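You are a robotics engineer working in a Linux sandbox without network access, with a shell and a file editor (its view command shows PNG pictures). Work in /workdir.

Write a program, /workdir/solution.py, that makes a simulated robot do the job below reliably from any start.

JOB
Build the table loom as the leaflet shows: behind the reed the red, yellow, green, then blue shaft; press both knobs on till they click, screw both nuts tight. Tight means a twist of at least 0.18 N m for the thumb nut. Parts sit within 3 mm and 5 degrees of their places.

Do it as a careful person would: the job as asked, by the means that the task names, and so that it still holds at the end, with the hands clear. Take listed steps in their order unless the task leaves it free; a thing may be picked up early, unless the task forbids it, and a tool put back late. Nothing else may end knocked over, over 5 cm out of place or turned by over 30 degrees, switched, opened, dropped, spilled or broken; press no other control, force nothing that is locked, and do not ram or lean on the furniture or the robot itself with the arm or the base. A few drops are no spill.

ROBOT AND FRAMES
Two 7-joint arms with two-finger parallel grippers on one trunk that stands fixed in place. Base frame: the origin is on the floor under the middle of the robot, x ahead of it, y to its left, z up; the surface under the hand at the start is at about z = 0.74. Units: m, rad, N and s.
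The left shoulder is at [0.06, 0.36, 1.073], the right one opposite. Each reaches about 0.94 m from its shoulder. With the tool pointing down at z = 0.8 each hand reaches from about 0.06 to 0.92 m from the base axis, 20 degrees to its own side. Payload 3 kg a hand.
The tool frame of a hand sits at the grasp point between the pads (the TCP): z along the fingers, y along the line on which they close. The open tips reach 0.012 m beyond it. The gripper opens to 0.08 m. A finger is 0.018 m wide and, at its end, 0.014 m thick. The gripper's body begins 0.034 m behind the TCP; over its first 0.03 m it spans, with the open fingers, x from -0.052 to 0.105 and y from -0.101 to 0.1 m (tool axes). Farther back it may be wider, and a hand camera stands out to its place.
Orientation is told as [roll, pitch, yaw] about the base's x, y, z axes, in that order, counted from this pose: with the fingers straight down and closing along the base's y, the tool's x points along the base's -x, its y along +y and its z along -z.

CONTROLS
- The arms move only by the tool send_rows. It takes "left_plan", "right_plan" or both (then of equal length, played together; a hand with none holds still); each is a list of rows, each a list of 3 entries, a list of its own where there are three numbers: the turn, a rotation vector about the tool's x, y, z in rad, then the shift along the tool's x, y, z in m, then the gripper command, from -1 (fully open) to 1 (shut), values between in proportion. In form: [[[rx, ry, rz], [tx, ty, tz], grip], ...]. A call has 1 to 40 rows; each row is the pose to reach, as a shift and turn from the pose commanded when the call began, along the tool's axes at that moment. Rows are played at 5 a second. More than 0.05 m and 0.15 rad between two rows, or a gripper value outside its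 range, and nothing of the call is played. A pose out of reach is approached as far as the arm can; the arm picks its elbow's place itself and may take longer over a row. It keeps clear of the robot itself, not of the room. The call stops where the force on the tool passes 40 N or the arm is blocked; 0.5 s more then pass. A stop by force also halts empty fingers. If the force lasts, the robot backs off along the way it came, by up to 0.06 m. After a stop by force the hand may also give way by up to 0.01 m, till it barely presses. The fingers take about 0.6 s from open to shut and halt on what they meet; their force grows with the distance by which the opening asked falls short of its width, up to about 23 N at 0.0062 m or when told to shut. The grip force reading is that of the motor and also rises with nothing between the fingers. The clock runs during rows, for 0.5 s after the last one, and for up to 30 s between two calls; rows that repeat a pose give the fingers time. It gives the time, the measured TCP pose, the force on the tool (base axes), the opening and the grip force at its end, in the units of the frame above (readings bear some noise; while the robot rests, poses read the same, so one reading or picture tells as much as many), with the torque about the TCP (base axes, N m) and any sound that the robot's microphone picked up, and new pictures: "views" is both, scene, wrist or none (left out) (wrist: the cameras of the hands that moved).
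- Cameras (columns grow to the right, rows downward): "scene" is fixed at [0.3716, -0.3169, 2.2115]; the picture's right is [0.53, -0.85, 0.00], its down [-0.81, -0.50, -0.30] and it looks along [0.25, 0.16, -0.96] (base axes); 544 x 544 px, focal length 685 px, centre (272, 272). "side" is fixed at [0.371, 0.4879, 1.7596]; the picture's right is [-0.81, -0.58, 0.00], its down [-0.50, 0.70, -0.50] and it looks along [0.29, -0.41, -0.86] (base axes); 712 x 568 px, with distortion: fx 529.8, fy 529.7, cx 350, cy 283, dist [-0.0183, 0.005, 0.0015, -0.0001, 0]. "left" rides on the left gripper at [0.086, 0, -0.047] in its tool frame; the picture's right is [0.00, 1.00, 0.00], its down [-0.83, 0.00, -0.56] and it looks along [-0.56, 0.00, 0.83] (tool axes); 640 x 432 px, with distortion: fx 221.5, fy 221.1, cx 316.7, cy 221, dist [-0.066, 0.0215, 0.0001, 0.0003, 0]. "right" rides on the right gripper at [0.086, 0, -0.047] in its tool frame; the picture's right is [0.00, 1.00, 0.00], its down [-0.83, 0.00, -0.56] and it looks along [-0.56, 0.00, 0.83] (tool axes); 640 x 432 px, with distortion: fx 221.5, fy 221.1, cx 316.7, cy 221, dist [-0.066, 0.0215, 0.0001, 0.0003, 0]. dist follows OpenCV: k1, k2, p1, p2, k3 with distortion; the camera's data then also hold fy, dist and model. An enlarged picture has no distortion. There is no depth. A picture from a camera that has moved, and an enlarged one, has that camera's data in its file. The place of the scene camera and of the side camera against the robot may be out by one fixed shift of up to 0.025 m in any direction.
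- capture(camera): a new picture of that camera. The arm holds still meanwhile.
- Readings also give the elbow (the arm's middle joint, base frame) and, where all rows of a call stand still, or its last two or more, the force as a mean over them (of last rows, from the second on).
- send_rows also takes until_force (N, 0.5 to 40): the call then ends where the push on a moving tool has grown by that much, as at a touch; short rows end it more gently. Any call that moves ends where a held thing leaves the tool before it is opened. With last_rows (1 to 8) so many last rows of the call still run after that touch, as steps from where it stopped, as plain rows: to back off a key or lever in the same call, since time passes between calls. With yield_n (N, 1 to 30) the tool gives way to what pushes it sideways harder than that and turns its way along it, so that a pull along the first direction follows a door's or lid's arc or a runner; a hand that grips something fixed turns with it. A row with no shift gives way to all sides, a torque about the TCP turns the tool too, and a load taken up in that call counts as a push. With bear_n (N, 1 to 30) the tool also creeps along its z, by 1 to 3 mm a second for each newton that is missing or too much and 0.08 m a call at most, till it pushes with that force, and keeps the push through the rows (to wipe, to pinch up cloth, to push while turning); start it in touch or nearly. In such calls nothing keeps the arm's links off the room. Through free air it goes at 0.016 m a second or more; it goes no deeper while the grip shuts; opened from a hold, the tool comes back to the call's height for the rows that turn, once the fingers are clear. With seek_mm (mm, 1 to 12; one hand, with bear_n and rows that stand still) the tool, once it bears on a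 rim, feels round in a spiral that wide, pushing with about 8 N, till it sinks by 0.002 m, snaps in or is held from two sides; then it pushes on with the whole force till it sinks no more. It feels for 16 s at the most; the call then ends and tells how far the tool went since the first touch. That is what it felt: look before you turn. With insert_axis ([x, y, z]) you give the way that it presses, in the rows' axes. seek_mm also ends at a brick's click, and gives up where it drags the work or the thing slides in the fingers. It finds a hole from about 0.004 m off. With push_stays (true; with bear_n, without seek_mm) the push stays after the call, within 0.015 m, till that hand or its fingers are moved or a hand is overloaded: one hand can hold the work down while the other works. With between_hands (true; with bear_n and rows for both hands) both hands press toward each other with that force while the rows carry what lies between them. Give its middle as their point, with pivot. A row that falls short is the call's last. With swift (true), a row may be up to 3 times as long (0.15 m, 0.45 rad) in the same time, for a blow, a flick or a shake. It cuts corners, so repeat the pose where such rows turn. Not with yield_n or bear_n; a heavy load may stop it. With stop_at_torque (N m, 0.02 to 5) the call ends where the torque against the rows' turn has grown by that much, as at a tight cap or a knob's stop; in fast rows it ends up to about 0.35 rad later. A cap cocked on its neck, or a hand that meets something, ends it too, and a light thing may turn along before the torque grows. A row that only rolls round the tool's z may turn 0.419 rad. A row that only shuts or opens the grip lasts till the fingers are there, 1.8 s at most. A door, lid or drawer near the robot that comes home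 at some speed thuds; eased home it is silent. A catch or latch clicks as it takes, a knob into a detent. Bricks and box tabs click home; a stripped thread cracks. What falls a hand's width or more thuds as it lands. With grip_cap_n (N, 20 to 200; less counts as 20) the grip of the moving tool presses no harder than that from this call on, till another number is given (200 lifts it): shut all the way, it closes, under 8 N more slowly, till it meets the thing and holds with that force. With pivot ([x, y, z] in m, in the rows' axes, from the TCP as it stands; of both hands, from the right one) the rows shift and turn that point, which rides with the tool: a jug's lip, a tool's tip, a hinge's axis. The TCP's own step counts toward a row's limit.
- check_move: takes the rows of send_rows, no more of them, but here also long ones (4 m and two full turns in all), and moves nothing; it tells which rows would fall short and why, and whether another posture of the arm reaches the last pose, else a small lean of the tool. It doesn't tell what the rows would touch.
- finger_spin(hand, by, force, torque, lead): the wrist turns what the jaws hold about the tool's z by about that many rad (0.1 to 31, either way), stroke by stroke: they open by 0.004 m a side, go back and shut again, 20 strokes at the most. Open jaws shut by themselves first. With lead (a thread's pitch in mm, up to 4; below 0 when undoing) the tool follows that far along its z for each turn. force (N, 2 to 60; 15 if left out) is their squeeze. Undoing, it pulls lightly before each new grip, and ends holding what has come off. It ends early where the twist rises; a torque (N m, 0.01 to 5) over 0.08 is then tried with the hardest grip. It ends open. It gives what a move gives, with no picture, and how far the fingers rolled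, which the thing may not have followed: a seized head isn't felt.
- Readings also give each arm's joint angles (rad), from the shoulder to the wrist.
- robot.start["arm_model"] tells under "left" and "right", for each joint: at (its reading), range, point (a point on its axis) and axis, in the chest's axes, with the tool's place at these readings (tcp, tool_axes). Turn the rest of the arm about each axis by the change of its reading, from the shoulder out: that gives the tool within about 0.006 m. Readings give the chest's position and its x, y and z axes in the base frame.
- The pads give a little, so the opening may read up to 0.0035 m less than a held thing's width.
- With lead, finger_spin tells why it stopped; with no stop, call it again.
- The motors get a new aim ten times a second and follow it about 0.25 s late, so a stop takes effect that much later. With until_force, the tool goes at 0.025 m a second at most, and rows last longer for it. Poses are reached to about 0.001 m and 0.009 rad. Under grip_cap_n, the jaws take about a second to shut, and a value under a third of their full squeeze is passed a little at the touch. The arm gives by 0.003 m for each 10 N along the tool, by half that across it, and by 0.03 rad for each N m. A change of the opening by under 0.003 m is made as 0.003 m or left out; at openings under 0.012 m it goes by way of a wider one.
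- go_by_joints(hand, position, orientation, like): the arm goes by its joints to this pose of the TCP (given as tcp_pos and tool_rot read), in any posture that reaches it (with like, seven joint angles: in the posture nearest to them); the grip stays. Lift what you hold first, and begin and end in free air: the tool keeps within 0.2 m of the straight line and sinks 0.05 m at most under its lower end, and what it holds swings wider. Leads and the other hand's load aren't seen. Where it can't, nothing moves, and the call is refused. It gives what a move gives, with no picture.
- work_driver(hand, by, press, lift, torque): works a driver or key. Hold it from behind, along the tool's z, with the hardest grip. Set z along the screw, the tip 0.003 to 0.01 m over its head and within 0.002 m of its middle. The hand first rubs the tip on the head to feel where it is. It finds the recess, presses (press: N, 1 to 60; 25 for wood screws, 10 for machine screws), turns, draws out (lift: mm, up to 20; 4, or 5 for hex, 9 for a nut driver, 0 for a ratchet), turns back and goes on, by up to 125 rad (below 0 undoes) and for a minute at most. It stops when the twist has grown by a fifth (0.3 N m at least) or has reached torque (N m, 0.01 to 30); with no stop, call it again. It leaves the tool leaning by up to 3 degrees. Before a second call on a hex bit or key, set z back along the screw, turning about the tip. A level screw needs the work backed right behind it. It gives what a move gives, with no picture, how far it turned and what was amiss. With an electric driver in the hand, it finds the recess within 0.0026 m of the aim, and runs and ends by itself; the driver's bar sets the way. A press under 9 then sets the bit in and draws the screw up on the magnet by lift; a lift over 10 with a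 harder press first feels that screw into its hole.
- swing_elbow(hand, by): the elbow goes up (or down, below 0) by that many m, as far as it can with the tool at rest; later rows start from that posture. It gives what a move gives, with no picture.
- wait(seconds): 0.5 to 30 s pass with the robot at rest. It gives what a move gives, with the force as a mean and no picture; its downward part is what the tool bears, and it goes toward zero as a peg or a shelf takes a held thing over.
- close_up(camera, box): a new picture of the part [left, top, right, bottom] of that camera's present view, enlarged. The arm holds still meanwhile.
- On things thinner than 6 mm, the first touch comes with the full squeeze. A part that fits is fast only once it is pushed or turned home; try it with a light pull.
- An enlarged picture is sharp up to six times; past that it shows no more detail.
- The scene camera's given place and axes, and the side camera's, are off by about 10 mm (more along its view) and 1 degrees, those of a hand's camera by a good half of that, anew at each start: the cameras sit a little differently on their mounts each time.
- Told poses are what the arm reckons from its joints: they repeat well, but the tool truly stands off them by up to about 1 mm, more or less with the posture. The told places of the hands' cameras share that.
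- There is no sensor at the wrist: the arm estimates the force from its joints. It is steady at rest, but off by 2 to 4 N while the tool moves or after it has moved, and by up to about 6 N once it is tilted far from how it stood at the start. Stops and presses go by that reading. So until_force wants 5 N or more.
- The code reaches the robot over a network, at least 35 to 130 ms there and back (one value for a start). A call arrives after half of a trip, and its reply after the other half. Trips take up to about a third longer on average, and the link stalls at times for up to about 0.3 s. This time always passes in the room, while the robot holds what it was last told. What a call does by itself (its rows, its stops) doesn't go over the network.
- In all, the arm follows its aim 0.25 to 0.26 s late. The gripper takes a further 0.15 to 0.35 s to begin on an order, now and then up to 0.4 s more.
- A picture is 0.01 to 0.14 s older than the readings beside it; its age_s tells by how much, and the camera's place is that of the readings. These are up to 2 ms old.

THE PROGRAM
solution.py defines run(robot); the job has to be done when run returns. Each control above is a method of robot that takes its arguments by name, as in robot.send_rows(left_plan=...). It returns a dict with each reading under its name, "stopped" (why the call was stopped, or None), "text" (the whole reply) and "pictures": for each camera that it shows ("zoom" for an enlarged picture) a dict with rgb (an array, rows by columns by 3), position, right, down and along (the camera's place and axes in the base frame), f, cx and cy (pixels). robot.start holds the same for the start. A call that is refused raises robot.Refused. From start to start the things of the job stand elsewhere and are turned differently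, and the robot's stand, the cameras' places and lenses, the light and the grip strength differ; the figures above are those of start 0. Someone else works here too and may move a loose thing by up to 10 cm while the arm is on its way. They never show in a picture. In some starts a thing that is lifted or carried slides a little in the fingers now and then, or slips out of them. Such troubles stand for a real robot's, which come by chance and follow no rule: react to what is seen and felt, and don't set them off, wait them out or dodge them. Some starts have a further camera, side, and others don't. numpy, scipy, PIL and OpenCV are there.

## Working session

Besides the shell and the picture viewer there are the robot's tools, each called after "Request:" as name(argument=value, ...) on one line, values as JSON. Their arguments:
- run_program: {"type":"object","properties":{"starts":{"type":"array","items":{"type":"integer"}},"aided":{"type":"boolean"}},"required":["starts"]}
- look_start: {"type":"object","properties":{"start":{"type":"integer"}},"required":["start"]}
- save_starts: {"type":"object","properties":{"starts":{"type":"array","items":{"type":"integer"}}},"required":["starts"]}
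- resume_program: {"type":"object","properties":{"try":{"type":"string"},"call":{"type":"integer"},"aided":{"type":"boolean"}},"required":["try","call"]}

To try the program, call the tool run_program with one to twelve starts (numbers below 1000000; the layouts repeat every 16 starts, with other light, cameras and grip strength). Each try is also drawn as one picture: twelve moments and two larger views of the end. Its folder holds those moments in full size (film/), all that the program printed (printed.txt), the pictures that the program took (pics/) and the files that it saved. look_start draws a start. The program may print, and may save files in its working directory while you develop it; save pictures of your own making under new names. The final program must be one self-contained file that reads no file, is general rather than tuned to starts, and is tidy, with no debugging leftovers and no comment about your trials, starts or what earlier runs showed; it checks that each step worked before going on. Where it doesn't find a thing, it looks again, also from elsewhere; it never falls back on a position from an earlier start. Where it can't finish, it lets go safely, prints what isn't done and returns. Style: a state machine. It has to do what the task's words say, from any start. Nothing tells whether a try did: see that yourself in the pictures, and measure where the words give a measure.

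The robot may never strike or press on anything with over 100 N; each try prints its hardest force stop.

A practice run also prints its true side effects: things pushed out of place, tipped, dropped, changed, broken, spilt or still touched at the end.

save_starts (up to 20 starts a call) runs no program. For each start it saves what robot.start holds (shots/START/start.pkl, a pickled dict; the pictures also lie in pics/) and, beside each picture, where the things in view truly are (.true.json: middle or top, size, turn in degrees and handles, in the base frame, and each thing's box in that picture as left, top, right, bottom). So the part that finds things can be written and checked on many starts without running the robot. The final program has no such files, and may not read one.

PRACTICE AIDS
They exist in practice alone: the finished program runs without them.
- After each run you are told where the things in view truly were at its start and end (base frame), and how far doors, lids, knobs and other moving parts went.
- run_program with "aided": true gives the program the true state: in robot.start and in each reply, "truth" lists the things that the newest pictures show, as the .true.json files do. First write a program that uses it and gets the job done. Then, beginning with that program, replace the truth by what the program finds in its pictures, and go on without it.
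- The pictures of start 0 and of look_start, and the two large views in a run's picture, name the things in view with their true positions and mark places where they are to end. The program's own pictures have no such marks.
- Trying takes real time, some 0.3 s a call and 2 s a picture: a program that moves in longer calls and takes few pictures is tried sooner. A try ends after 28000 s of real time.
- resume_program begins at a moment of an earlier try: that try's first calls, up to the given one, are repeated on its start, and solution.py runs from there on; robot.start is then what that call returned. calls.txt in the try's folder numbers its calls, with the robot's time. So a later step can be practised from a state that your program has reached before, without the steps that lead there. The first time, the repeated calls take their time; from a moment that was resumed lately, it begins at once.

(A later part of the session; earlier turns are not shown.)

```bash
cd /workdir && cat src/65_fallen.py
```

```text
# ---------------------------------------------------------------- parts that have fallen over
# No finger gets under a part that lies on its face, except where it overhangs the table's edge. A narrow part is
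# picked up sideways and stood there by a level hand; a broad one is pushed there for a level hand to take it.

INSET = 0.014
LATTICE, HEADINGS, LONGEST_PUSH = 0.01, 24, 30
BEND = 2 * np.pi / HEADINGS / (4 * LATTICE)
SPLAY, STANDOFF = 0.065, 0.015


def standing_move(arms, bench, part):
    """The move that takes a narrow part sideways and stands it over the table's edge, or None."""
    takings = worked_out(holds(arms, part, any_grip=True), taker(bench, part, part.pose))
    (front, right), (_, left) = bench.bounds
    spots = [upright(front + INSET, y, TABLE_Z, yaw) for y in np.arange(right + 0.15, left - 0.15, 0.05)
             for yaw in np.arange(0, np.pi, 15 * DEG)]
    moves = []
    for spot in vacant(bench, bench, part, spots):
        cost, option, goal = cheapest(takings, putter(bench, part, spot))
        moves += [Move(cost, option[1], part, option[2], option[3], goal)] if option else []
        if len(moves) == 8:
            break
    return min(moves, key=lambda move: move.cost, default=None)


class Push:
    """A hand, with its fingers at an opening, goes through poses and pushes a part to about a goal."""

    def __init__(self, arm, part, opening, tools, goal):
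        self.arm, self.part, self.opening, self.tools, self.goal = arm, part, opening, tools, goal
        self.seat, self.turns = None, 0


def stroke(heading, bend, cells):
    """How far along x and y a part goes on a straight or bent way of so many cells, and how far it turns."""
    turned = bend * cells * LATTICE
    chord = cells * LATTICE * np.sinc(turned / (2 * np.pi))
    return chord * np.cos(heading + turned / 2), chord * np.sin(heading + turned / 2), turned


class Chart:
    """For each heading and place of a part that lies flat: the toll on passing there, and the cost of the way on."""

    def __init__(self, arms, bench, part):
        self.part, self.halves = part, np.array([part.shape.bounds[1, 0], part.kind.height / 2])
        self.middle = self.halves[1] * UP
        self.origin = bench.bounds[0] + (INSET, 0.05)
        self.strokes = [(quarter, bend) for quarter in range(4) for bend in both_ways(BEND)
                        if not bend or self.halves[quarter % 2] < self.halves[1 - quarter % 2]]
        burden = np.maximum(~bench.free, bench.cells([[(other.shape, other.pose)] for other in bench.parts if other is not part]))
        burden = np.maximum(burden, 0.15 * bench.cells([[stand] for stand in bench.stands])).astype(np.float32)
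        first_cell, spacing = np.rint((self.origin - bench.bounds[0]) / GRAIN).astype(int), round(LATTICE / GRAIN)
        overlaps = []
        for yaw in np.arange(HEADINGS) * 2 * np.pi / HEADINGS:
            cover = np.zeros((181, 181), np.float32)
            cv2.fillConvexPoly(cover, footprint(part.shape, self.laid(0.18, 0.18, yaw), np.zeros(2)), 1)
            overlap = cv2.filter2D(burden, -1, cv2.dilate(cover, np.ones((11, 11))), borderType=cv2.BORDER_CONSTANT)
            overlaps.append(overlap[first_cell[0]::spacing, first_cell[1]:-first_cell[1]:spacing])
        self.toll = LATTICE * (1 + 0.1 * np.array(overlaps))
        self.toll[:, :4] *= 3
        self.onward = np.full(self.toll.shape, np.inf)
        self.mark_goals(arms, bench)
        for _ in range(5):
            self.spread()

    def laid(self, x, y, yaw):
        """The part's pose when it lies flat on the table with its middle at x, y."""
        face = turn(x=np.sign(self.part.pose[2, 1]) * np.pi / 2)
        return upright(x, y, TABLE_Z + self.part.shape.bounds[1, 1], yaw) @ face @ shift(*-self.middle)

    def cell(self, pose):
        """The index of the chart for a pose, or None beyond the chart."""
        place = np.rint((apply(pose, self.middle)[:2] - self.origin) / LATTICE).astype(int)
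        inside = np.all((place >= 0) & (place < self.toll.shape[1:]))
        return (round(yaw_of(pose) * HEADINGS / (2 * np.pi)) % HEADINGS, *place) if inside else None

    def mark_goals(self, arms, bench):
        """Enters the clear places at the table's edge where a level hand can take the part."""
        for heading, column in itertools.product(range(HEADINGS), range(2, self.toll.shape[2], 5)):
            pose = self.laid(*self.origin + (0, column * LATTICE), heading * 2 * np.pi / HEADINGS)
            if pose[0, 2] < -0.4 and self.toll[heading, 0, column] < 6 * LATTICE:
                cost = cheapest(holds(arms, self.part)[:60], taker(bench, self.part, pose))[0]
                self.onward[heading, 0, column - 2:column + 3] = 0.04 * cost

    def spread(self):
        """Lowers the cost of the way on wherever one more push leads to a cheaper place."""
        margin, (rows, columns) = LONGEST_PUSH, self.toll.shape[1:]
        toll, onward = (np.pad(field, ((0, 0), (margin, margin), (margin, margin)), constant_values=np.inf)
                        for field in (self.toll, self.onward))
        for heading, (quarter, bend) in itertools.product(range(HEADINGS), self.strokes):
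            paid = 0.25
            for cells in range(1, LONGEST_PUSH + 1):
                *way, turned = stroke((heading / HEADINGS + quarter / 4) * 2 * np.pi, bend, cells)
                row, column = margin + np.rint(np.array(way) / LATTICE).astype(int)
                there = np.s_[(heading + round(turned * HEADINGS / (2 * np.pi))) % HEADINGS, row:row + rows, column:column + columns]
                paid = paid + toll[there]
                if not bend or cells % 4 == 0:
                    self.onward[heading] = np.minimum(self.onward[heading], paid + onward[there])

    def pushes(self):
        """The pushes that may come first, cheapest first: their cost, stroke, and the motions of the part."""
        pose, found = self.part.pose, []
        centre = shift(*apply(pose, self.middle))
        for quarter, bend in self.strokes:
            paid, motions = 0.0, []
            for cells in range(1, LONGEST_PUSH + 1):
                x, y, turned = stroke(yaw_of(pose) + quarter * np.pi / 2, bend, cells)
                motions.append(centre @ upright(x, y, 0, turned) @ inverse(centre))
                cell = self.cell(motions[-1] @ pose)
                if cell is None:
                    break
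                paid += self.toll[cell]
                found.append((paid + self.onward[cell], quarter, bend, list(motions)))
        return sorted(found, key=first)

    def stances(self, quarter, bend):
        """How fingers may stand behind an edge: spread along it, or shut and end on. Yields cost, opening and pose."""
        pose, thickness = self.part.pose, self.part.shape.bounds[1, 1]
        heading = yaw_of(pose) + quarter * np.pi / 2
        ahead, left = turn(z=heading)[:3, :2].T
        inward, along = pose[:3, [0, 2]].T[::(-1) ** quarter]
        depth, half = self.halves[::(-1) ** quarter]
        edge = apply(pose, self.middle) - depth * inward * np.sign(inward @ ahead)
        lever = -np.sign(bend) * min(half - 0.045, 0.6 * BEND * np.sum(self.halves ** 2))
        hands = [(0, SPLAY, 0, 0.009, lever)] * bool(abs(along[2]) < 0.25)
        hands += [(6 + 4 * abs(share), SHUT, np.pi / 2, 0.0135, share * half) for share in both_ways(0.3, 0.6) if not bend]
        for (cost, opening, across, back, aside), flip, tilt, deeper in itertools.product(
                hands, (0, np.pi), np.array(both_ways(20, 35, 50)) * DEG, (0.02, 0)):
            tip = edge + aside * along * np.sign(along @ left) - back * ahead
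            tip[2] = max(TABLE_Z, tip[2] - thickness - deeper - 0.02 * abs(along[2])) + 0.0025 + 0.009 * abs(np.sin(tilt))
            if abs(inward[2]) < 0.5:
                yield cost + (not deeper), opening, tool_at(tip, heading + across + flip, tilt) @ shift(z=-0.012)


def pushing_move(arms, bench, part):
    """The first of the pushes that bring a broad part to the table's edge, or None."""
    chart, room, itself = Chart(arms, bench, part), bench.room(part), Room([(part.shape, part.pose)])
    best, stances = (np.inf, None), {}
    for cost, quarter, bend, motions in chart.pushes():
        if cost >= best[0]:
            break
        standoff = shift(*-STANDOFF * turn(z=yaw_of(part.pose) + quarter * np.pi / 2)[:3, 0])
        if (quarter, bend) not in stances:
            stances[quarter, bend] = [
                (extra, arm, opening, tool) for extra, opening, tool in chart.stances(quarter, bend) for arm in arms
                if strain(arm, room, [standoff @ tool, raised(standoff @ tool, 0.03)], opening) < np.inf
                and itself.gap(hand_boxes(opening), standoff @ tool) > 0.002]
        for extra, arm, opening, tool in stances[quarter, bend]:
            tools = [motion @ tool for motion in [standoff, np.eye(4)] + motions]
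            if cost + 0.03 * extra < best[0]:
                extra += strain(arm, room, tools[::-2], opening) + 20 * len(motions) * LATTICE * (opening == SHUT)
                best = min(best, (cost + 0.03 * extra, Push(arm, part, opening, tools, motions[-1] @ part.pose)), key=first)
    note("pushing", best[0], best[1] and (best[1].arm.name, best[1].opening, len(best[1].tools) - 2, round(tilt_of(best[1].tools[0] @ FINGERS_DOWN) / DEG)), best[1] and apply(best[1].goal, chart.middle) * 1e3, best[1] and yaw_of(best[1].goal) / DEG)
    return best[1]


def rescuing_move(arms, bench):
    """The next move for a part that has fallen over so that no hand can take it by its top, or None."""
    for part in bench.parts:
        if part.grasp in SIDEWAYS.values():
            return standing_move(arms, bench, part)
        broad = part.kind.height > FULL_OPEN
        if broad and tilt_of(part.pose) > 10 * DEG and cheapest(holds(arms, part), taker(bench, part, part.pose))[0] > DETOUR:
            return pushing_move(arms, bench, part)
    return None
```

```bash
cd /workdir && cat src/60_plan.py
```

```text
# ---------------------------------------------------------------- choosing hand and grip

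FINGER_ROOM = (0.009, 0.006, 0.0035)
BACK_OFF, LIFT = 0.07, 0.025
SPARE_REACH = 0.02
MOST_WINDING = 148 * DEG
AWKWARD = 4.0
DETOUR = 12.0


class Grasp:
    """How a form of part may be held: across its width, at a height and an offset along it (mm), with a tilt.

    Far offsets are not firm enough for fitting. Leans and rolls let the hand come at a slant to take the part.
    rooms are the gaps that the open fingers may keep; shortfall is by how much they may stop early.
    """

    def __init__(self, width, heights, offsets=(0,), tilts=(0,), leans=(0,), spins=2, rolls=(0,), places=(shift(),),
                 rooms=FINGER_ROOM, shortfall=2):
        self.width, self.leans, self.rooms, self.shortfall = width * MM, np.array(leans) * DEG, rooms, shortfall * MM
        self.thin = width < 10
        self.spins = [turn(z=2 * np.pi * k / spins) for k in range(spins)]
        self.rolls = [turn(x=roll * DEG) for roll in rolls]
        self.grips = []
        for (rank, height), offset, tilt in itertools.product(enumerate(heights), offsets, tilts):
            cost = 0.3 * rank + (offset / 30) ** 2 + (tilt / 25) ** 2
            for place, yaw in itertools.product(places, (0, np.pi)[:1 + (spins == 1)]):
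                self.grips.append((cost, abs(offset) <= 40, place @ tool_at((offset * MM, 0, height * MM), yaw, tilt * DEG)))
        self.grips.sort(key=first)


def both_ways(*values):
    return (0,) + tuple(sign * value for value in values for sign in (1, -1))


GRASPS = {
    "base": Grasp(36.6, (25.5, 28), both_ways(18, 32), both_ways(10, 20, 30), spins=1,
                  places=pair(lambda s: upright(0.1167 * s, 0.014, 0, 90 * DEG))),
    "side": Grasp(16, (88, 94), both_ways(15), both_ways(10, 20, 30, 38)),
    "post": Grasp(22, (157, 164), both_ways(14, 28, 40), both_ways(10, 20, 30, 40, 48), both_ways(8), spins=1),
    "beam": Grasp(16, (16, 19), both_ways(20, 40, 70, 95), both_ways(10, 20, 30)),
    "top": Grasp(44, (14.5, 17), both_ways(20, 40, 70), both_ways(10, 20, 30)),
    "cap": Grasp(22, (27, 28.5), both_ways(20, 40, 65), both_ways(10, 20, 30)),
    "shaft": Grasp(6, (101, 104), (-12,), both_ways(10), both_ways(4, 8, 12, 16)),
    "reed": Grasp(8, (139,), (-18,), both_ways(10), both_ways(6, 12, 16, 20, 24)),
    "roller": Grasp(31, (1, 2.5), both_ways(15), both_ways(10, 20), spins=1, rolls=both_ways(10, 12, 13, 14, 15, 16),
                    rooms=FINGER_ROOM + (0.001,), shortfall=7),
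    "knob": Grasp(33, (17, 19), (0,), (0, 15, 30, 40, 45, 50), spins=24),
    "nut": Grasp(25, (14.5, 16.5), (0,), both_ways(15, 30, 45), spins=12),
}


def sideways(form):
    """The grasp across the height of a narrow part that lies on its face."""
    end, face, height = SHAPES[form].bounds[1] / MM
    return Grasp(height, (15 - face, 17 - face), both_ways(*np.arange(30, end - 20, 15)), both_ways(10, 20, 30), spins=1,
                 places=pair(lambda s: shift(z=height / 2 * MM) @ turn(x=s * 90 * DEG)))


SIDEWAYS = {form: sideways(form) for form in ("beam", "top", "cap")}


def raised(pose, height):
    return shift(z=height) @ pose


def backed(tool, way):
    return tool @ shift(z=-way)


def level(tool):
    """Whether a hand lies level at the height of the table top, as it can only in front of the table."""
    return abs(tool[2, 2]) < 0.17 and tool[2, 3] < TABLE_Z + 0.04


def attainable(arm, tool):
    """Whether an arm can hold its hand so. A level hand has to point well across the arm, from the arm's own side."""
    if not 0 <= arm.slack(tool) < WRIST_REACH - WRIST_FOLDED:
        return False
    wound = abs(arm.winding(tool)[0])
    if not level(tool):
        return wound < MOST_WINDING and -tool[2, 2] > np.cos(56 * DEG)
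    wrist = backed(tool, WRIST_BACK)[:3, 3]
    across = unit((wrist - arm.shoulder)[:2]) @ tool[:2, 2] < np.cos(50 * DEG)
    return across and wound < 90 * DEG and wrist[1] * arm.sign > 0.15


def lifting(part, pose, tool):
    """The tool's way as it lifts a part from pose. A level hand first stands the part up on its lower edge."""
    if not level(tool):
        return [raised(tool, LIFT)]
    face = np.sign(pose[2, 1])
    hinge = pose @ shift(y=-face * part.shape.bounds[1, 1])
    return [raised(hinge @ turn(x=-face * share * np.pi / 2) @ inverse(hinge) @ tool, LIFT * share ** 3)
            for share in np.arange(1, 7) / 6]


def strain(arm, room, tools, opening):
    """What it costs to have the hand at all of these poses; infinite where it cannot be there."""
    slack = min(arm.slack(tool) for tool in tools)
    if slack < 0 or not attainable(arm, tools[0]):
        return np.inf
    wound, slant = arm.winding(tools[0])[0], tilt_of(tools[0] @ FINGERS_DOWN)
    cost = 2 * np.exp(-slack / 0.015) + (wound / MOST_WINDING) ** 6 + slant ** 2
    for pose in arm.shunned:
        distance, angle = apart(pose, tools[0])
        cost += 6 * np.exp(-(distance / 0.15) ** 2 - (angle / 0.3) ** 2)
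    hand = hand_boxes(opening)
    for wanted, placed in ((0.002, [(hand, tool) for tool in tools]), (0.004, [(np.array(HAND_BODY), tools[0])]),
                           (0.01, [arm.limb(tools[0])])):
        gap = 5 * wanted
        for boxes, pose in placed:
            gap = room.gap(boxes, pose, gap)
            if gap < 0:
                return np.inf
        cost += 3 * np.exp(-gap / wanted)
    return cost


class Move:
    """One hand takes a part by a grip and brings it to a goal: a seat or a free spot."""

    def __init__(self, cost, arm, part, grip, taking, goal):
        self.cost, self.arm, self.part, self.grip, self.goal = cost, arm, part, grip, goal
        self.spin, self.lean, self.opening = taking
        self.origin = part.pose
        self.seat, self.place = None, None
        self.attempts, self.retries, self.turns, self.proven = 0, 0, 0.0, False

    def tool(self):
        return taking_tool(self.origin, self.grip, self.spin, self.lean)

    def fill(self):
        """Takes the part to be in its seat."""
        self.part.pose, self.part.seat, self.part.place, self.seat.part = self.goal, self.seat, self.place, self.part


def taking_tool(pose, grip, spin, lean):
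    """The tool's pose on a standing part. With a lean the fingers pinch it at a slant, and deeper, as it will sag."""
    return pose @ spin @ shift(*grip[:3, 3] - 0.035 * lean ** 2 * UP) @ turn(x=lean) @ shift(*-grip[:3, 3]) @ grip


def best_taking(arm, bench, part, pose, grip):
    """The cheapest way to take a part that stands at pose: its cost, and spin, lean and opening."""
    grasp, best = part.grasp, (np.inf, None)
    others, holding = None, hand_boxes(grasp.width)
    for spin in (spin @ roll for spin in grasp.spins for roll in grasp.rolls):
        room = None
        for lean in grasp.leans:
            tool = taking_tool(pose, grip, spin, lean)
            if (lean / 0.15) ** 2 > best[0] or not attainable(arm, tool):
                continue
            others = others or bench.room(part)
            if any(arm.slack(t) < 0 or others.gap(holding, t, 0.002) < 0.002 for t in lifting(part, pose, tool)):
                continue
            room = room or Room(bench.solids(part) + [bench.table, (part.shape, pose @ spin)])
            tools = [tool, backed(tool, 0.02), backed(tool, 0.045)]
            for spare in grasp.rooms:
                opening = grasp.width + 2 * spare + 0.024 * abs(np.sin(lean))
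                cost = strain(arm, room, tools, opening) + (lean / 0.15) ** 2
                if cost < best[0]:
                    best = cost, (spin, lean, opening)
    return best


def best_putting(arm, bench, part, goal, grip, seat=None):
    """The cheapest way to put a held part at goal: its cost, and the goal as the part is to be turned."""
    grasp, best = part.grasp, (np.inf, None)
    if seat and part.name == "nut" and grip[2, 2] > -0.999:
        return best
    if seat and part.name == "knob" and goal[1, 2] * arm.sign < 0:
        return best
    room, (drop, depth) = bench.room(part), (seat.drop, seat.depth) if seat else (0, 0.01)
    for spin in grasp.spins:
        tools = [goal @ spin @ shift(z=way) @ grip for way in (drop, (drop + depth) / 2, depth + 0.01)]
        cost = strain(arm, room, tools + [backed(tools[0], 0.03)], grasp.width + 2 * grasp.rooms[-1])
        if cost < best[0]:
            best = cost, goal @ spin
    return best


# An option is a tuple of cost, hand, grip and what has been worked out for it. Lists of options are sorted by cost.

def holds(arms, part, any_grip=False):
    return [(cost, arm, grip, None) for cost, firm, grip in part.grasp.grips if firm or any_grip for arm in arms]


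def worked_out(options, work):
    """The options for which work(hand, grip) finds a way, with the cost of that way added."""
    ways = [(cost, arm, grip, *work(arm, grip)) for cost, arm, grip, _ in options]
    return sorted(((cost + extra, arm, grip, way) for cost, arm, grip, extra, way in ways if extra < np.inf), key=first)


def cheapest(options, work):
    """The option that costs least together with the way that work finds for it: that cost, the option and the way."""
    best = np.inf, None, None
    for option in options:
        if option[0] >= best[0]:
            break
        extra, way = work(*option[1:3])
        best = min(best, (option[0] + extra, option, way), key=first)
    return best


def taker(bench, part, pose):
    return lambda arm, grip: best_taking(arm, bench, part, pose, grip)


def putter(bench, part, goal, seat=None):
    return lambda arm, grip: best_putting(arm, bench, part, goal, grip, seat)


def ways_to_seat(arms, bench, part, seat):
    return worked_out(holds(arms, part), putter(bench, part, bench.base.pose @ seat.pose, seat))


def best_move(bench, part, puttings):
    """The move for the cheapest way to put a part by which it can also be taken, or None."""
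    cost, option, taking = cheapest(puttings, taker(bench, part, part.pose))
    return option and Move(cost, option[1], part, option[2], taking, option[3])


def viewpoint(arm, room, part, tool):
    """A pose behind the one that takes a part, from which the camera sees the part's near end."""
    behind = backed(tool, BACK_OFF)
    ends = apply(part.pose, part.shape.bounds * (1, 0, 0) + part.shape.bounds[1, 2] * UP)
    for notch in range(6):
        pose = arm.drawn_in(shift(*0.012 * notch * behind[:3, 0] * (1 - UP)) @ behind @ turn(y=6 * DEG * notch))
        seen = apply(inverse(pose @ arm.lens), ends)
        if np.all(seen[:, 1] > -0.75 * seen[:, 2]) and strain(arm, room, [pose], arm.opening) < np.inf:
            return pose
    return arm.drawn_in(behind)


def vantages(arm, room, mouth):
    """Poses of the tool on one level: over the mouth of a seat, then where the camera sees past the load."""
    part, spots = arm.load, [(0, 0)]
    if not part.kind.round:
        eye = (inverse(arm.held) @ arm.lens)[:3, 3]
        along = np.sign(eye[0]) * (min(part.shape.bounds[1, 0], 0.115) + 0.02 - abs(eye[0]))
        half, top = part.shape.bounds[1, 1:]
        aside = np.clip(half * (eye[2] + 0.035) / (eye[2] - top) + 0.015, 0.045, 0.075)
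        spots += [(along, side * aside) for side in (-1, 1)]
    hand = hand_boxes(arm.width)
    for level in np.arange(0.035, 0.2, 0.015):
        tools = [arm.drawn_in(mouth @ shift(*spot, level) @ inverse(arm.held)) for spot in spots]
        way = arm.through(tools[0], tools[1:] + tools[:1], step=0.015)
        if all(min(room.gap(hand, tool), room.gap(part.shape.filled, tool @ arm.held)) > 0.012 for tool in way):
            break
    return tools


def lookout(arm, bench, part, goal, tools):
    """A pose, clear of the other hand at tools, from which a camera best tells how far along itself a part lies."""
    shape, best = part.shape, (0.001, None)
    worker = [solid for tool in tools for solid in arm.other.bulk(tool)]
    room, near = bench.room(part), Room(worker)
    for azimuth, away, rise in itertools.product(np.arange(20, 100, 15) * DEG, (0.38, 0.44, 0.5), (0.4, 0.7)):
        tool = tool_at((0, 0, 0), -arm.sign * azimuth, -25 * DEG)
        eye = apply(goal, shape.middle) + away * (unit(tool[:3, 0] * (1 - UP)) + rise * UP)
        tool = shift(*eye - (tool @ arm.lens)[:3, 3]) @ tool
        if backed(tool, WRIST_BACK)[0, 3] < 0.2 or strain(arm, room, [tool], arm.width) > 2:
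            continue
        if any(room.gap(solid.boxes, at) < 0.04 or near.gap(solid.boxes, at, 0.07) < 0.07 for solid, at in arm.bulk(tool)):
            continue
        local = apply(inverse(goal), eye)
        points, tangents = shape.outline(local)
        seen = ~shape.hides(local, points) & ~screened(eye, apply(goal, points), bench.solids(part) + worker[:2])
        normals = unit(np.cross(tangents, points - local))
        slopes = np.c_[normals, np.cross(points, normals)[:, 1]][seen] / (0.003 * np.linalg.norm(local))
        known = np.diag(np.array([0.01, 0.0005, 0.003, 0.03]) ** -2)
        best = min(best, (np.sqrt(inverse(slopes.T @ slopes + known)[0, 0]), tool), key=first)
    note("lookout", best[0] * 1e3, None if best[1] is None else (round(arm.winding(best[1])[1] / DEG), best[1][:3, 3].round(2).tolist()))
    return best[1]


def backing_tool(arm, bench, roller):
    """Where shut fingers stand against the short end of a roller's axle."""
    end = upright(*apply(roller.pose, np.array([-0.123, 0, 0])), yaw_of(bench.base.pose))
    tools = [end @ turn(x=lean) @ turn(y=-5 * DEG) @ tool_at((-0.009, 0, 0.003), yaw)
             for yaw in (0, np.pi) for lean in np.array(both_ways(10, 20, 30)) * DEG]
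    room = bench.room()
    return min(tools, key=lambda tool: strain(arm, room, [shift(*-0.005 * end[:3, 0]) @ tool], SHUT))


def vacant(bench, later, part, poses):
    """Those poses of a part that have room around them now and on a later bench, nearest to the part first."""
    taken = [[solid] for solid in bench.solids(part) + later.solids(part)]
    blocked = ~bench.free | bench.cells(taken + [[(b.base.shape, b.base.pose) for b in (bench, later)]], 0.022)
    for pose in sorted(poses, key=lambda pose: np.linalg.norm(pose[:3, 3] - part.pose[:3, 3])):
        if not (bench.cells([[(part.shape, pose)]]) & blocked).any():
            yield pose


def spots_to_park(bench, later, part):
    """Vacant poses in which a part stands wholly on the table."""
    low, high = bench.bounds + [[0.01, 0.02], [0.0, -0.02]]
    yaws = [0] if part.kind.round else np.arange(0, np.pi * (1 + part.kind.flips), np.pi / 4)
    poses = np.array([upright(x, y, TABLE_Z - part.shape.bounds[0, 2], yaw)
                      for x in np.arange(low[0] + 0.002 + part.shape.bounds[1, 1], 0.9, 0.03)
                      for y in np.arange(bench.bounds[0, 1], high[1], 0.03) for yaw in yaws])
    corners = part.shape.corners @ poses[:, :2, :3].transpose(0, 2, 1) + poses[:, None, :2, 3]
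    return vacant(bench, later, part, poses[np.all((corners > low) & (corners < high), (1, 2))])


def parking_move(bench, later, part, takings, onward):
    """A move to a free spot from which, on the later bench, one of the onward options can follow; or None."""
    best, found = None, 0
    for spot in spots_to_park(bench, later, part):
        cost, option, goal = cheapest(takings, putter(bench, part, spot))
        prospect = cheapest(onward, taker(later, part, spot))[0] if option else np.inf
        if prospect < DETOUR + AWKWARD:
            cost += prospect + 4 * apart(spot, part.pose)[0]
            if not best or cost < best.cost:
                best = Move(cost, option[1], part, option[2], option[3], goal)
            found += 1 if prospect < DETOUR else 0.2
            if found >= 10:
                break
    return best


def resting_place(arm, bench, origin):
    """Where a hand can set its load down: on the table, or where it came from unless that is a narrow slot."""
    part = arm.load
    for goal in itertools.chain([] if part.grasp.thin else [origin], spots_to_park(bench, bench, part)):
        putting = best_putting(arm, bench, part, goal, inverse(arm.held))[1]
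        if putting is not None:
            return putting
    return origin


def clearing_move(arms, bench, steps):
    """Parks a part that lies in the way of the base, or that would be hard to take when its turn comes."""
    base, goal = bench.base, bench.workplace()
    swept = bench.cells([] if goal is None else [[(base.shape, base.pose), (base.shape, goal)]], 0.008)
    for part in bench.parts:
        if part is base or part.seat or part.kind.form in STANDS:
            continue
        later, seats = bench.foreseen(steps, part)
        in_way = (bench.cells([[(part.shape, part.pose)]]) & swept).any()
        cost = np.inf if in_way else cheapest(holds(arms, part), taker(later, part, part.pose))[0]
        if cost > AWKWARD:
            takings = worked_out(holds(arms, part, any_grip=True), taker(bench, part, part.pose))
            if takings and takings[0][0] < cost - 2:
                onward = [option for seat in seats for option in ways_to_seat(arms, later, part, seat)]
                onward += [(DETOUR + option[0], *option[1:]) for option in holds(arms, part)]
                move = parking_move(bench, later, part, takings, sorted(onward, key=first))
                if move:
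                    return move
    return None


def drawing_move(arms, bench):
    """The move that draws the base to where the hands reach all of the loom; None once it is there."""
    base, goal = bench.base, bench.workplace()
    return None if goal is None else best_move(bench, base, worked_out(holds(arms, base), putter(bench, base, goal)))


def fitting_move(arms, bench, seats):
    """A move for the hardest of the seats that a part can go to directly, else to a spot on the way; or None."""
    direct, relays = [], []
    for seat in seats:
        parts = bench.loose(seat.kind)
        options = ways_to_seat(arms, bench, parts[0], seat) if parts else []
        moves = [move for move in (best_move(bench, part, options) for part in parts) if move]
        for move in sorted(moves, key=lambda move: move.cost)[:1]:
            move.seat, move.place = seat, inverse(bench.base.pose) @ move.goal
            direct.append(move)
        relays += [(part, options) for part in parts if options]
    if direct:
        return max(direct, key=lambda move: move.cost)
    for part, options in relays:
        takings = worked_out(holds(arms, part, any_grip=True), taker(bench, part, part.pose))
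        move = takings and parking_move(bench, bench, part, takings, options)
        if move:
            return move
    return None
```

```bash
cd /workdir && cat src/90_machine.py
```

```text
# ---------------------------------------------------------------- the state machine

NUDGES = MM * np.array([(0, 0)] + sorted(itertools.product(both_ways(0.9, 1.8, 2.7, 3.6), both_ways(0.9, 1.8)),
                                         key=lambda nudge: np.hypot(nudge[0], 1.7 * nudge[1]))[:19])
MOST_RETRIES, MOST_REPEATS, MOST_SETBACKS, MOST_MOVES = 2, 6, 40, 90
SINKING_FORCE = 11
THREAD_PITCH = 0.001
FEWEST_TURNS, MOST_TURNS = 4, 16
TIGHT, TIGHTER = 0.22, 0.3


class Builder(Hands):
    """Each state is a method that does one step, checks it and returns the name of the next state.

    A step that fails raises Setback, which leads to the state recover.
    """

    def __init__(self, robot):
        super().__init__(robot)
        self.steps = leaflet()
        self.move, self.moves = None, 0
        self.setbacks, self.doubts = [], []

    def run(self, state="survey"):
        while state != "done":
            try:
                state = getattr(self, state)()
            except (Setback, self.robot.Refused) as trouble:
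                print("Setback:", trouble)
                self.setbacks.append(str(trouble))
                hopeless = self.setbacks.count(str(trouble)) > MOST_REPEATS or len(self.setbacks) > MOST_SETBACKS
                state = "give_up" if hopeless else "recover"

    @property
    def aside(self):
        """How far to shift the points of view, so that a second look differs from the first."""
        return (0, 0.08, -0.08)[len(self.setbacks) % 3]

    def open_seats(self):
        return [[seat for seat in step if not seat.part] for step in self.steps if not all(seat.part for seat in step)]

    def at_hand(self):
        """Whether a part for the next step of the leaflet is known, if a step is left."""
        return all(any(self.bench.loose(seat.kind) for seat in step) for step in self.open_seats()[:1])

    def let_go(self, arm, opening):
        arm.load = None
        arm.jaws(opening)
        arm.go(arm.drawn_in(backed(arm.pose, BACK_OFF)), step=0.015)

    def set_down(self, arm, goal):
        self.feel(arm, hanging=True)
        tool = goal @ inverse(arm.held)
        arm.go(raised(tool, 0.012), step=0.01)
        arm.close_in(tool)
        note("down", inverse(goal) @ arm.pose @ arm.held, arm.force)
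        arm.load.pose = goal

    # ---- finding things

    def survey(self):
        bounds, base = self.find_table(self.aside)
        if base is None:
            raise Setback("the base is not in sight")
        for arm in self.arms[::-1]:
            base = self.calibrate(arm, base)
        views = self.sweep(bounds)
        bounds[0, 0] = table_bounds(views)[0, 0]
        self.bench = Bench(bounds, base)
        self.take_stock(views)
        if self.bench.lacking():
            self.take_stock(views + self.sweep(bounds, 0.08))
        return "choose"

    def take_stock(self, views):
        bench = self.bench
        for name in bench.lacking():
            self.spot(views, name)
        bench.free = bare(views, bench.bounds, TABLE_Z) | bench.cells([[solid] for solid in bench.solids()], 0.025)
        note("stock", bench.lacking(), views[:9], bench.solids())

    def search(self):
        bench, part = self.bench, self.lost
        if part is bench.base:
            y = part.pose[1, 3] + self.aside
            found = self.find_base([self.look_from_above(y), self.look_from_front(y)])
        elif part:
            found = self.find_part(part, self.aside / 3)
        else:
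            self.take_stock(self.sweep(bench.bounds, self.aside))
            found = self.at_hand()
        if not found:
            raise Setback(f"no {part.name if part else self.open_seats()[0][0].kind} is in sight")
        self.lost = None
        return "choose"

    def choose(self):
        bench, steps = self.bench, self.open_seats()
        self.move, self.moves = None, self.moves + 1
        if self.moves > MOST_MOVES:
            return "give_up"
        if self.lost or not self.at_hand():
            return "search"
        if not steps:
            return "inspect"
        drawn = bench.workplace() is None
        self.move = (rescuing_move(self.arms, bench) or clearing_move(self.arms, bench, steps)
                     or (fitting_move(self.arms, bench, steps[0]) if drawn else drawing_move(self.arms, bench)))
        if not self.move:
            self.lost = next(part for seat in steps[0] for part in bench.loose(seat.kind)) if drawn else bench.base
            raise Setback(f"no hand can bring the {self.lost.name} to its place")
        return "push" if isinstance(self.move, Push) else "sight"

    # ---- fetching a part

    def push(self):
        move = self.move
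        arm, start = move.arm, move.tools[0]
        arm.opening, self.lost = move.opening, move.part
        self.travel(arm, raised(start, 0.03))
        arm.close_in(raised(start, -0.005), 6)
        rise = arm.point[2] + 0.0015 - start[2, 3]
        note("finger down", rise * 1e3, arm.force)
        arm.aim = arm.pose
        stopped = arm.play([raised(tool, rise) for tool in arm.through(start, move.tools, step=0.011)], until_force=18)
        note("pushed", stopped, inverse(move.tools[-1]) @ arm.pose, arm.force)
        move.part.pose = move.goal
        arm.go(raised(arm.pose @ inverse(move.tools[1]) @ start, 0.03), step=0.01)
        if stopped:
            arm.shunned.append(arm.pose)
            raise Setback(f"the {move.part.name} has met something")
        return "search"

    def sight(self):
        move, bench = self.move, self.bench
        arm, part = move.arm, move.part
        arm.opening = move.opening
        self.travel(arm, viewpoint(arm, bench.room(), part, move.tool()))
        views = self.study(arm, part.shape, part.pose)
        if tilt_of(part.pose) < 2 * DEG:
            pose, merit = locate(views, part.kind, part.pose, bench.solids(part))
        else:
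            pose, merit = settle_anyhow(views, part.shape, part.pose, bench.solids(part), 0.003)
        note("sight", merit, inverse(part.pose) @ pose, views, [(part.shape, pose)])
        missing = f"the {part.name} is not where it was"
        if merit < SURE / (1 + (self.setbacks[-1:] == [missing])):
            self.lost = part
            raise Setback(missing)
        part.pose = move.origin = pose
        return "take"

    def take(self):
        move = self.move
        arm, part, tool = move.arm, move.part, move.tool()
        self.lost = part
        arm.go(backed(tool, 0.028), step=0.02)
        if all(arm.close_in(tool) and apart(arm.pose, tool)[0] > part.grasp.shortfall for _ in range(2)):
            raise Setback(f"the fingers met something on their way to the {part.name}")
        arm.jaws(SHUT)
        note("take", arm.width * 1e3, inverse(tool) @ arm.pose, arm.force)
        if not -0.0025 < arm.width - part.grasp.width < 0.0025 + 0.01 * abs(move.lean):
            arm.jaws(move.opening)
            raise Setback(f"the {part.name} is not between the fingers")
        slid = twist(untwist(inverse(tool) @ arm.pose) * (1, 0, 1, 0, 1, 0))
        self.lost, arm.load, arm.held = None, part, inverse(move.grip @ slid)
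        return "draw" if part is self.bench.base else "carry"

    def draw(self):
        move = self.move
        arm, base = move.arm, move.part
        arm.held = inverse(arm.pose) @ base.pose
        stopped = arm.go(move.goal @ inverse(arm.held), step=0.008, until_force=25)
        note("draw", arm.width * 1e3, stopped, arm.force)
        base.pose, self.lost = arm.pose @ arm.held, base
        self.let_go(arm, move.opening)
        if stopped:
            raise Setback("the base has met something")
        return "search"

    def carry(self):
        move = self.move
        arm, part = move.arm, move.part
        arm.go(*lifting(part, arm.pose @ arm.held, arm.pose), step=0.008)
        way = (move.seat.depth if move.seat else 0) + 0.012
        self.travel(arm, move.goal @ shift(z=way) @ move.grip)
        note("carry", arm.width * 1e3)
        return "park" if not move.seat else "brace" if part.name == "knob" else "aim"

    def park(self):
        move = self.move
        self.set_down(move.arm, move.goal)
        self.let_go(move.arm, move.opening)
        return "choose"

    # ---- setting a part into its seat

    def aim(self):
        move, bench = self.move, self.bench
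        arm, part, seat = move.arm, move.part, move.seat
        mouth, views = move.goal @ shift(z=seat.depth), []
        ends = part.shape.bounds[:, 0].clip(-0.11, 0.11) * (not part.kind.round)
        over, *aside = vantages(arm, bench.room(part), mouth)
        if not part.kind.round:
            self.post_watcher(arm, move.goal, [move.goal @ inverse(arm.held), over, *aside])
        arm.go(over, step=0.025)
        if self.feel(arm, hanging=True) < SURE:
            raise Setback(f"the {part.name} hangs askew in the fingers")
        for tool in aside or [over]:
            arm.go(tool, step=0.025)
            views.append(arm.look(apply(bench.base.pose @ shift(z=0.05), 2 * bench.base.shape.corners)))
            views += [arm.look(apply(mouth, around((x, 0, 0), 0.035))) for x in np.unique(ends)]
        self.gauge(views, seat)
        note("aim", views, [(p.shape, p.pose) for p in bench.parts if p.place is not None])
        move.goal = bench.actual(seat, move.place)
        note("goal", inverse(bench.base.pose @ move.place) @ move.goal)
        arm.go(over, move.goal @ shift(z=seat.depth + 0.02) @ inverse(arm.held), step=0.025)
        self.feel(arm, hanging=True)
        return "insert"

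    def height(self):
        """How far the load still is from its place, along the axis of its seat."""
        arm = self.move.arm
        return (inverse(self.move.goal) @ arm.pose @ arm.held)[2, 3]

    def poise(self):
        """Holds the load just outside its seat; each further attempt tries another spot nearby."""
        move = self.move
        arm = move.arm
        if move.attempts == len(NUDGES):
            move.retries = MOST_RETRIES
            raise Setback(f"the {move.seat.name} does not go in")
        goal = move.goal @ shift(*NUDGES[move.attempts])
        move.attempts += 1
        if arm.go(goal @ shift(z=move.seat.depth + 0.003) @ inverse(arm.held), step=0.005, until_force=18):
            raise Setback(f"something is in the way of the {move.seat.name}")
        arm.centre(arm.held[:3, 3], goal)
        note("over", inverse(move.goal) @ arm.pose @ arm.held)

    def sway(self):
        """Rocks the load on its way into a pocket of the base, so that an end that catches slips off the rim."""
        move = self.move
        beats = np.arange(1, 25)
        ways = np.c_[2 * np.sin(beats * np.pi / 4), 0.9 * np.sin(beats * np.pi / 3), np.linspace(-1, -5, len(beats))] * MM
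        ways[:, 2] += move.seat.depth - self.height()
        move.arm.play([shift(*move.goal[:3, :3] @ way) @ move.arm.aim for way in ways], until_force=SINKING_FORCE)

    def withdraw(self):
        move = self.move
        move.arm.go(shift(*move.goal[:3, 2] * (move.seat.depth + 0.004 - self.height())) @ move.arm.pose, step=0.005)

    def sink(self, level):
        """Lowers the load along the seat's axis to a level above its place. Tells whether both of its ends follow."""
        move = self.move
        arm, part = move.arm, move.part
        arm.close_in(shift(*move.goal[:3, 2] * (level - 0.0005 - self.height())) @ arm.aim, SINKING_FORCE)
        self.feel(arm)
        ends = apply(inverse(move.goal) @ part.pose, part.shape.bounds * (1, 0, 0))[:, 2]
        note("sink", inverse(move.goal) @ part.pose, ends * 1e3, arm.force)
        return ends.max() - level < 0.0033 and np.ptp(ends) < 0.004

    def insert(self):
        move = self.move
        seat = move.seat
        self.poise()
        if move.attempts > 1 and not seat.hosts:
            self.sway()
        started = max(seat.depth - 0.006, seat.drop)
        if not self.sink(started) or (started > seat.drop + 0.001 and not self.sink(seat.drop)):
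            self.withdraw()
            if move.attempts % 4 == 1:
                return "aim"
            self.feel(move.arm, hanging=True)
            return "insert"
        return "screw" if move.part.name == "nut" else "release"

    # ---- screwing a nut on

    def spin(self, angle, torque):
        """Turns the nut and centres the fingers on it again. Tells whether its twist has reached the torque."""
        move = self.move
        arm = move.arm
        rolled, stopped = arm.spin(angle, THREAD_PITCH, torque)
        move.turns += rolled / (2 * np.pi)
        note("spin", rolled, stopped, inverse(move.goal) @ arm.pose @ arm.held, arm.width * 1e3)
        way = max(0, move.seat.drop - move.turns * THREAD_PITCH)
        arm.go(shift(*apply(move.goal, move.grip[:3, 3] + way * UP) - arm.point) @ arm.pose, step=0.005)
        return stopped

    def screw(self):
        move = self.move
        move.arm.load = None
        if move.turns > MOST_TURNS:
            self.doubts.append(f"the {move.seat.name} may not be tight")
            return "release"
        return "tighten" if self.spin(4 * np.pi, TIGHT) else "screw"

    def tighten(self):
        move = self.move
        self.spin(1.5, TIGHTER)
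        if not self.spin(1.5, TIGHT):
            return "screw"
        move.proven = move.turns > FEWEST_TURNS
        return "release"

    # ---- pressing a knob on

    def brace(self):
        move, bench = self.move, self.bench
        helper, (roller,) = move.arm.other, bench.hosts(move.seat)
        helper.opening = SHUT
        outward = -bench.base.pose[:3, 0]
        self.cross(helper, raised(shift(*0.012 * outward) @ backing_tool(helper, bench, roller), 0.08))
        views = [helper.look(apply(bench.base.pose, 2 * bench.base.shape.corners)),
                 helper.look(apply(roller.pose, roller.shape.corners))]
        self.gauge(views, move.seat)
        note("brace", views, [(p.shape, p.pose) for p in bench.parts if p.place is not None])
        tool = backing_tool(helper, bench, roller)
        helper.go(shift(*0.008 * outward) @ tool, step=0.02)
        helper.close_in(tool, 6)
        note("braced", inverse(tool) @ helper.pose, helper.force)
        return "align"

    def align(self):
        move, bench = self.move, self.bench
        arm, seat = move.arm, move.seat
        goal = bench.actual(seat, move.place)
        eye = (inverse(arm.held) @ arm.lens)[:2, 3]
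        aside = -unit(eye) * max(np.linalg.norm(eye), 0.025)
        arm.go(goal @ shift(*aside, seat.depth + 0.01) @ inverse(arm.held), step=0.012)
        self.feel(arm)
        views = [arm.look(apply(goal, around((0, 0, 0.01), 0.016)))]
        stub, merit = settle(views, STUB, goal, np.array([0.004, 0.004, 0.001, 0, 0, 0]))
        note("stub", merit, inverse(goal) @ stub, views, [(STUB, stub)])
        move.goal = stub if merit > SURE else goal
        return "press"

    def press(self):
        move = self.move
        arm, seat, inward = move.arm, move.seat, -move.goal[:3, 2]
        helper = arm.other
        self.poise()
        arm.told = ""
        arm.close_in(shift(*inward * (seat.depth + 0.001)) @ arm.aim, 6)
        force = 0
        for _ in range(24):
            if "snap" in arm.told or force > (34 if self.height() < 0.011 else 9):
                break
            force = self.squeeze(arm, 0.0015 * inward)
            note("push", inverse(move.goal) @ arm.pose @ arm.held, force, (arm.point - helper.point) @ inward * 1e3)
        if "snap" not in arm.told:
            self.squeeze(arm, -0.0003 * max(force, 1) * inward)
            self.withdraw()
            return "align"
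        arm.load, move.proven = None, True
        move.fill()
        self.squeeze(arm, -0.0003 * max(force, 1) * inward)
        arm.jaws(0.042)
        helper.go(shift(*inward * 0.012) @ helper.pose, step=0.01)
        self.send_home(helper)
        return "release"

    # ---- checking the work

    def release(self):
        move = self.move
        move.fill()
        self.let_go(move.arm, max(move.arm.width, move.part.grasp.width + 2 * FINGER_ROOM[-1]))
        return "choose" if move.proven else "check"

    def check(self):
        arm, part = self.move.arm, self.move.part
        if not self.examine(self.study(arm, part.shape, part.pose) + self.watch(arm.other, part), part)[1]:
            return "recheck"
        part.pose = self.bench.actual(part.seat, part.place)
        return "choose"

    def recheck(self):
        part = self.move.part
        views = self.look_over(part)
        self.gauge(views, part.seat)
        pose, home = self.examine(views, part)
        if not home:
            name, part.seat.part, part.seat, part.place = part.seat.name, None, None, None
            part.pose, self.lost = (part.pose, part) if pose is None else (pose, None)
            raise Setback(f"the {name} does not sit in its place")
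        part.pose = self.bench.actual(part.seat, part.place)
        return "choose"

    def inspect(self):
        bench = self.bench
        views = self.look_over(bench.base)
        self.gauge(views, self.steps[0][0])
        for part in bench.parts:
            if part.kind.form in ("beam", "top", "cap") and not self.examine(views, part)[1]:
                self.doubts.append(f"the {part.seat.name} looks out of its place")
        for arm in self.arms:
            self.send_home(arm)
        print("All steps of the leaflet are done" + "".join(", but " + doubt for doubt in self.doubts) + ".")
        return "done"

    # ---- after a setback

    def put_down(self, arm):
        """Sets a load down where it can be taken again."""
        move, part = self.move, arm.load
        if part is self.bench.base:
            part.pose, self.lost = arm.pose @ arm.held, part
        else:
            goal = resting_place(arm, self.bench, move.origin @ move.spin)
            self.travel(arm, raised(goal @ inverse(arm.held), 0.03))
            self.set_down(arm, goal)
            part.pose = goal @ inverse(move.spin)
        self.let_go(arm, move.opening)

    def clear_hands(self):
        """Empties both hands and takes them away from the work. Tells whether a lost load may lie in its seat."""
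        move, landed = self.move, False
        for arm in sorted(self.arms, key=lambda arm: arm.load is not None):
            if arm.bereft:
                part, arm.load = arm.load, None
                part.pose = arm.pose @ arm.held
                landed = move.seat and part.name != "knob" and np.linalg.norm((part.pose - move.goal)[:2, 3]) < 0.02
                self.lost = None if landed else part
            elif arm.load:
                self.put_down(arm)
            if arm.point[2] < 1.0:
                arm.go(arm.drawn_in(backed(arm.pose, 0.04)), step=0.01)
            self.send_home(arm)
        return landed

    def recover(self):
        move = self.move
        if move and move.turns and not move.proven and move.retries < MOST_RETRIES:
            move.retries += 1
            return "screw"
        if move and move.seat and move.arm.load and not move.arm.bereft:
            off = (inverse(move.goal) @ move.arm.pose @ move.arm.held)[:3, 3]
            if np.hypot(*off[:2]) < 0.01 and off[2] < move.seat.depth:
                self.withdraw()
            if move.retries < MOST_RETRIES and not self.lost:
                move.retries, move.attempts = move.retries + 1, 0
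                return "carry"
        if self.clear_hands():
            self.move.fill()
            return "recheck"
        return "choose" if self.bench else "survey"

    def give_up(self):
        try:
            self.clear_hands()
        except (Setback, self.robot.Refused) as trouble:
            print("The hands are not clear:", trouble)
        print("Not done:", ", ".join(seat.name for step in self.open_seats() for seat in step) or "the last look")
        return "done"


def run(robot):
    Builder(robot).run()
```

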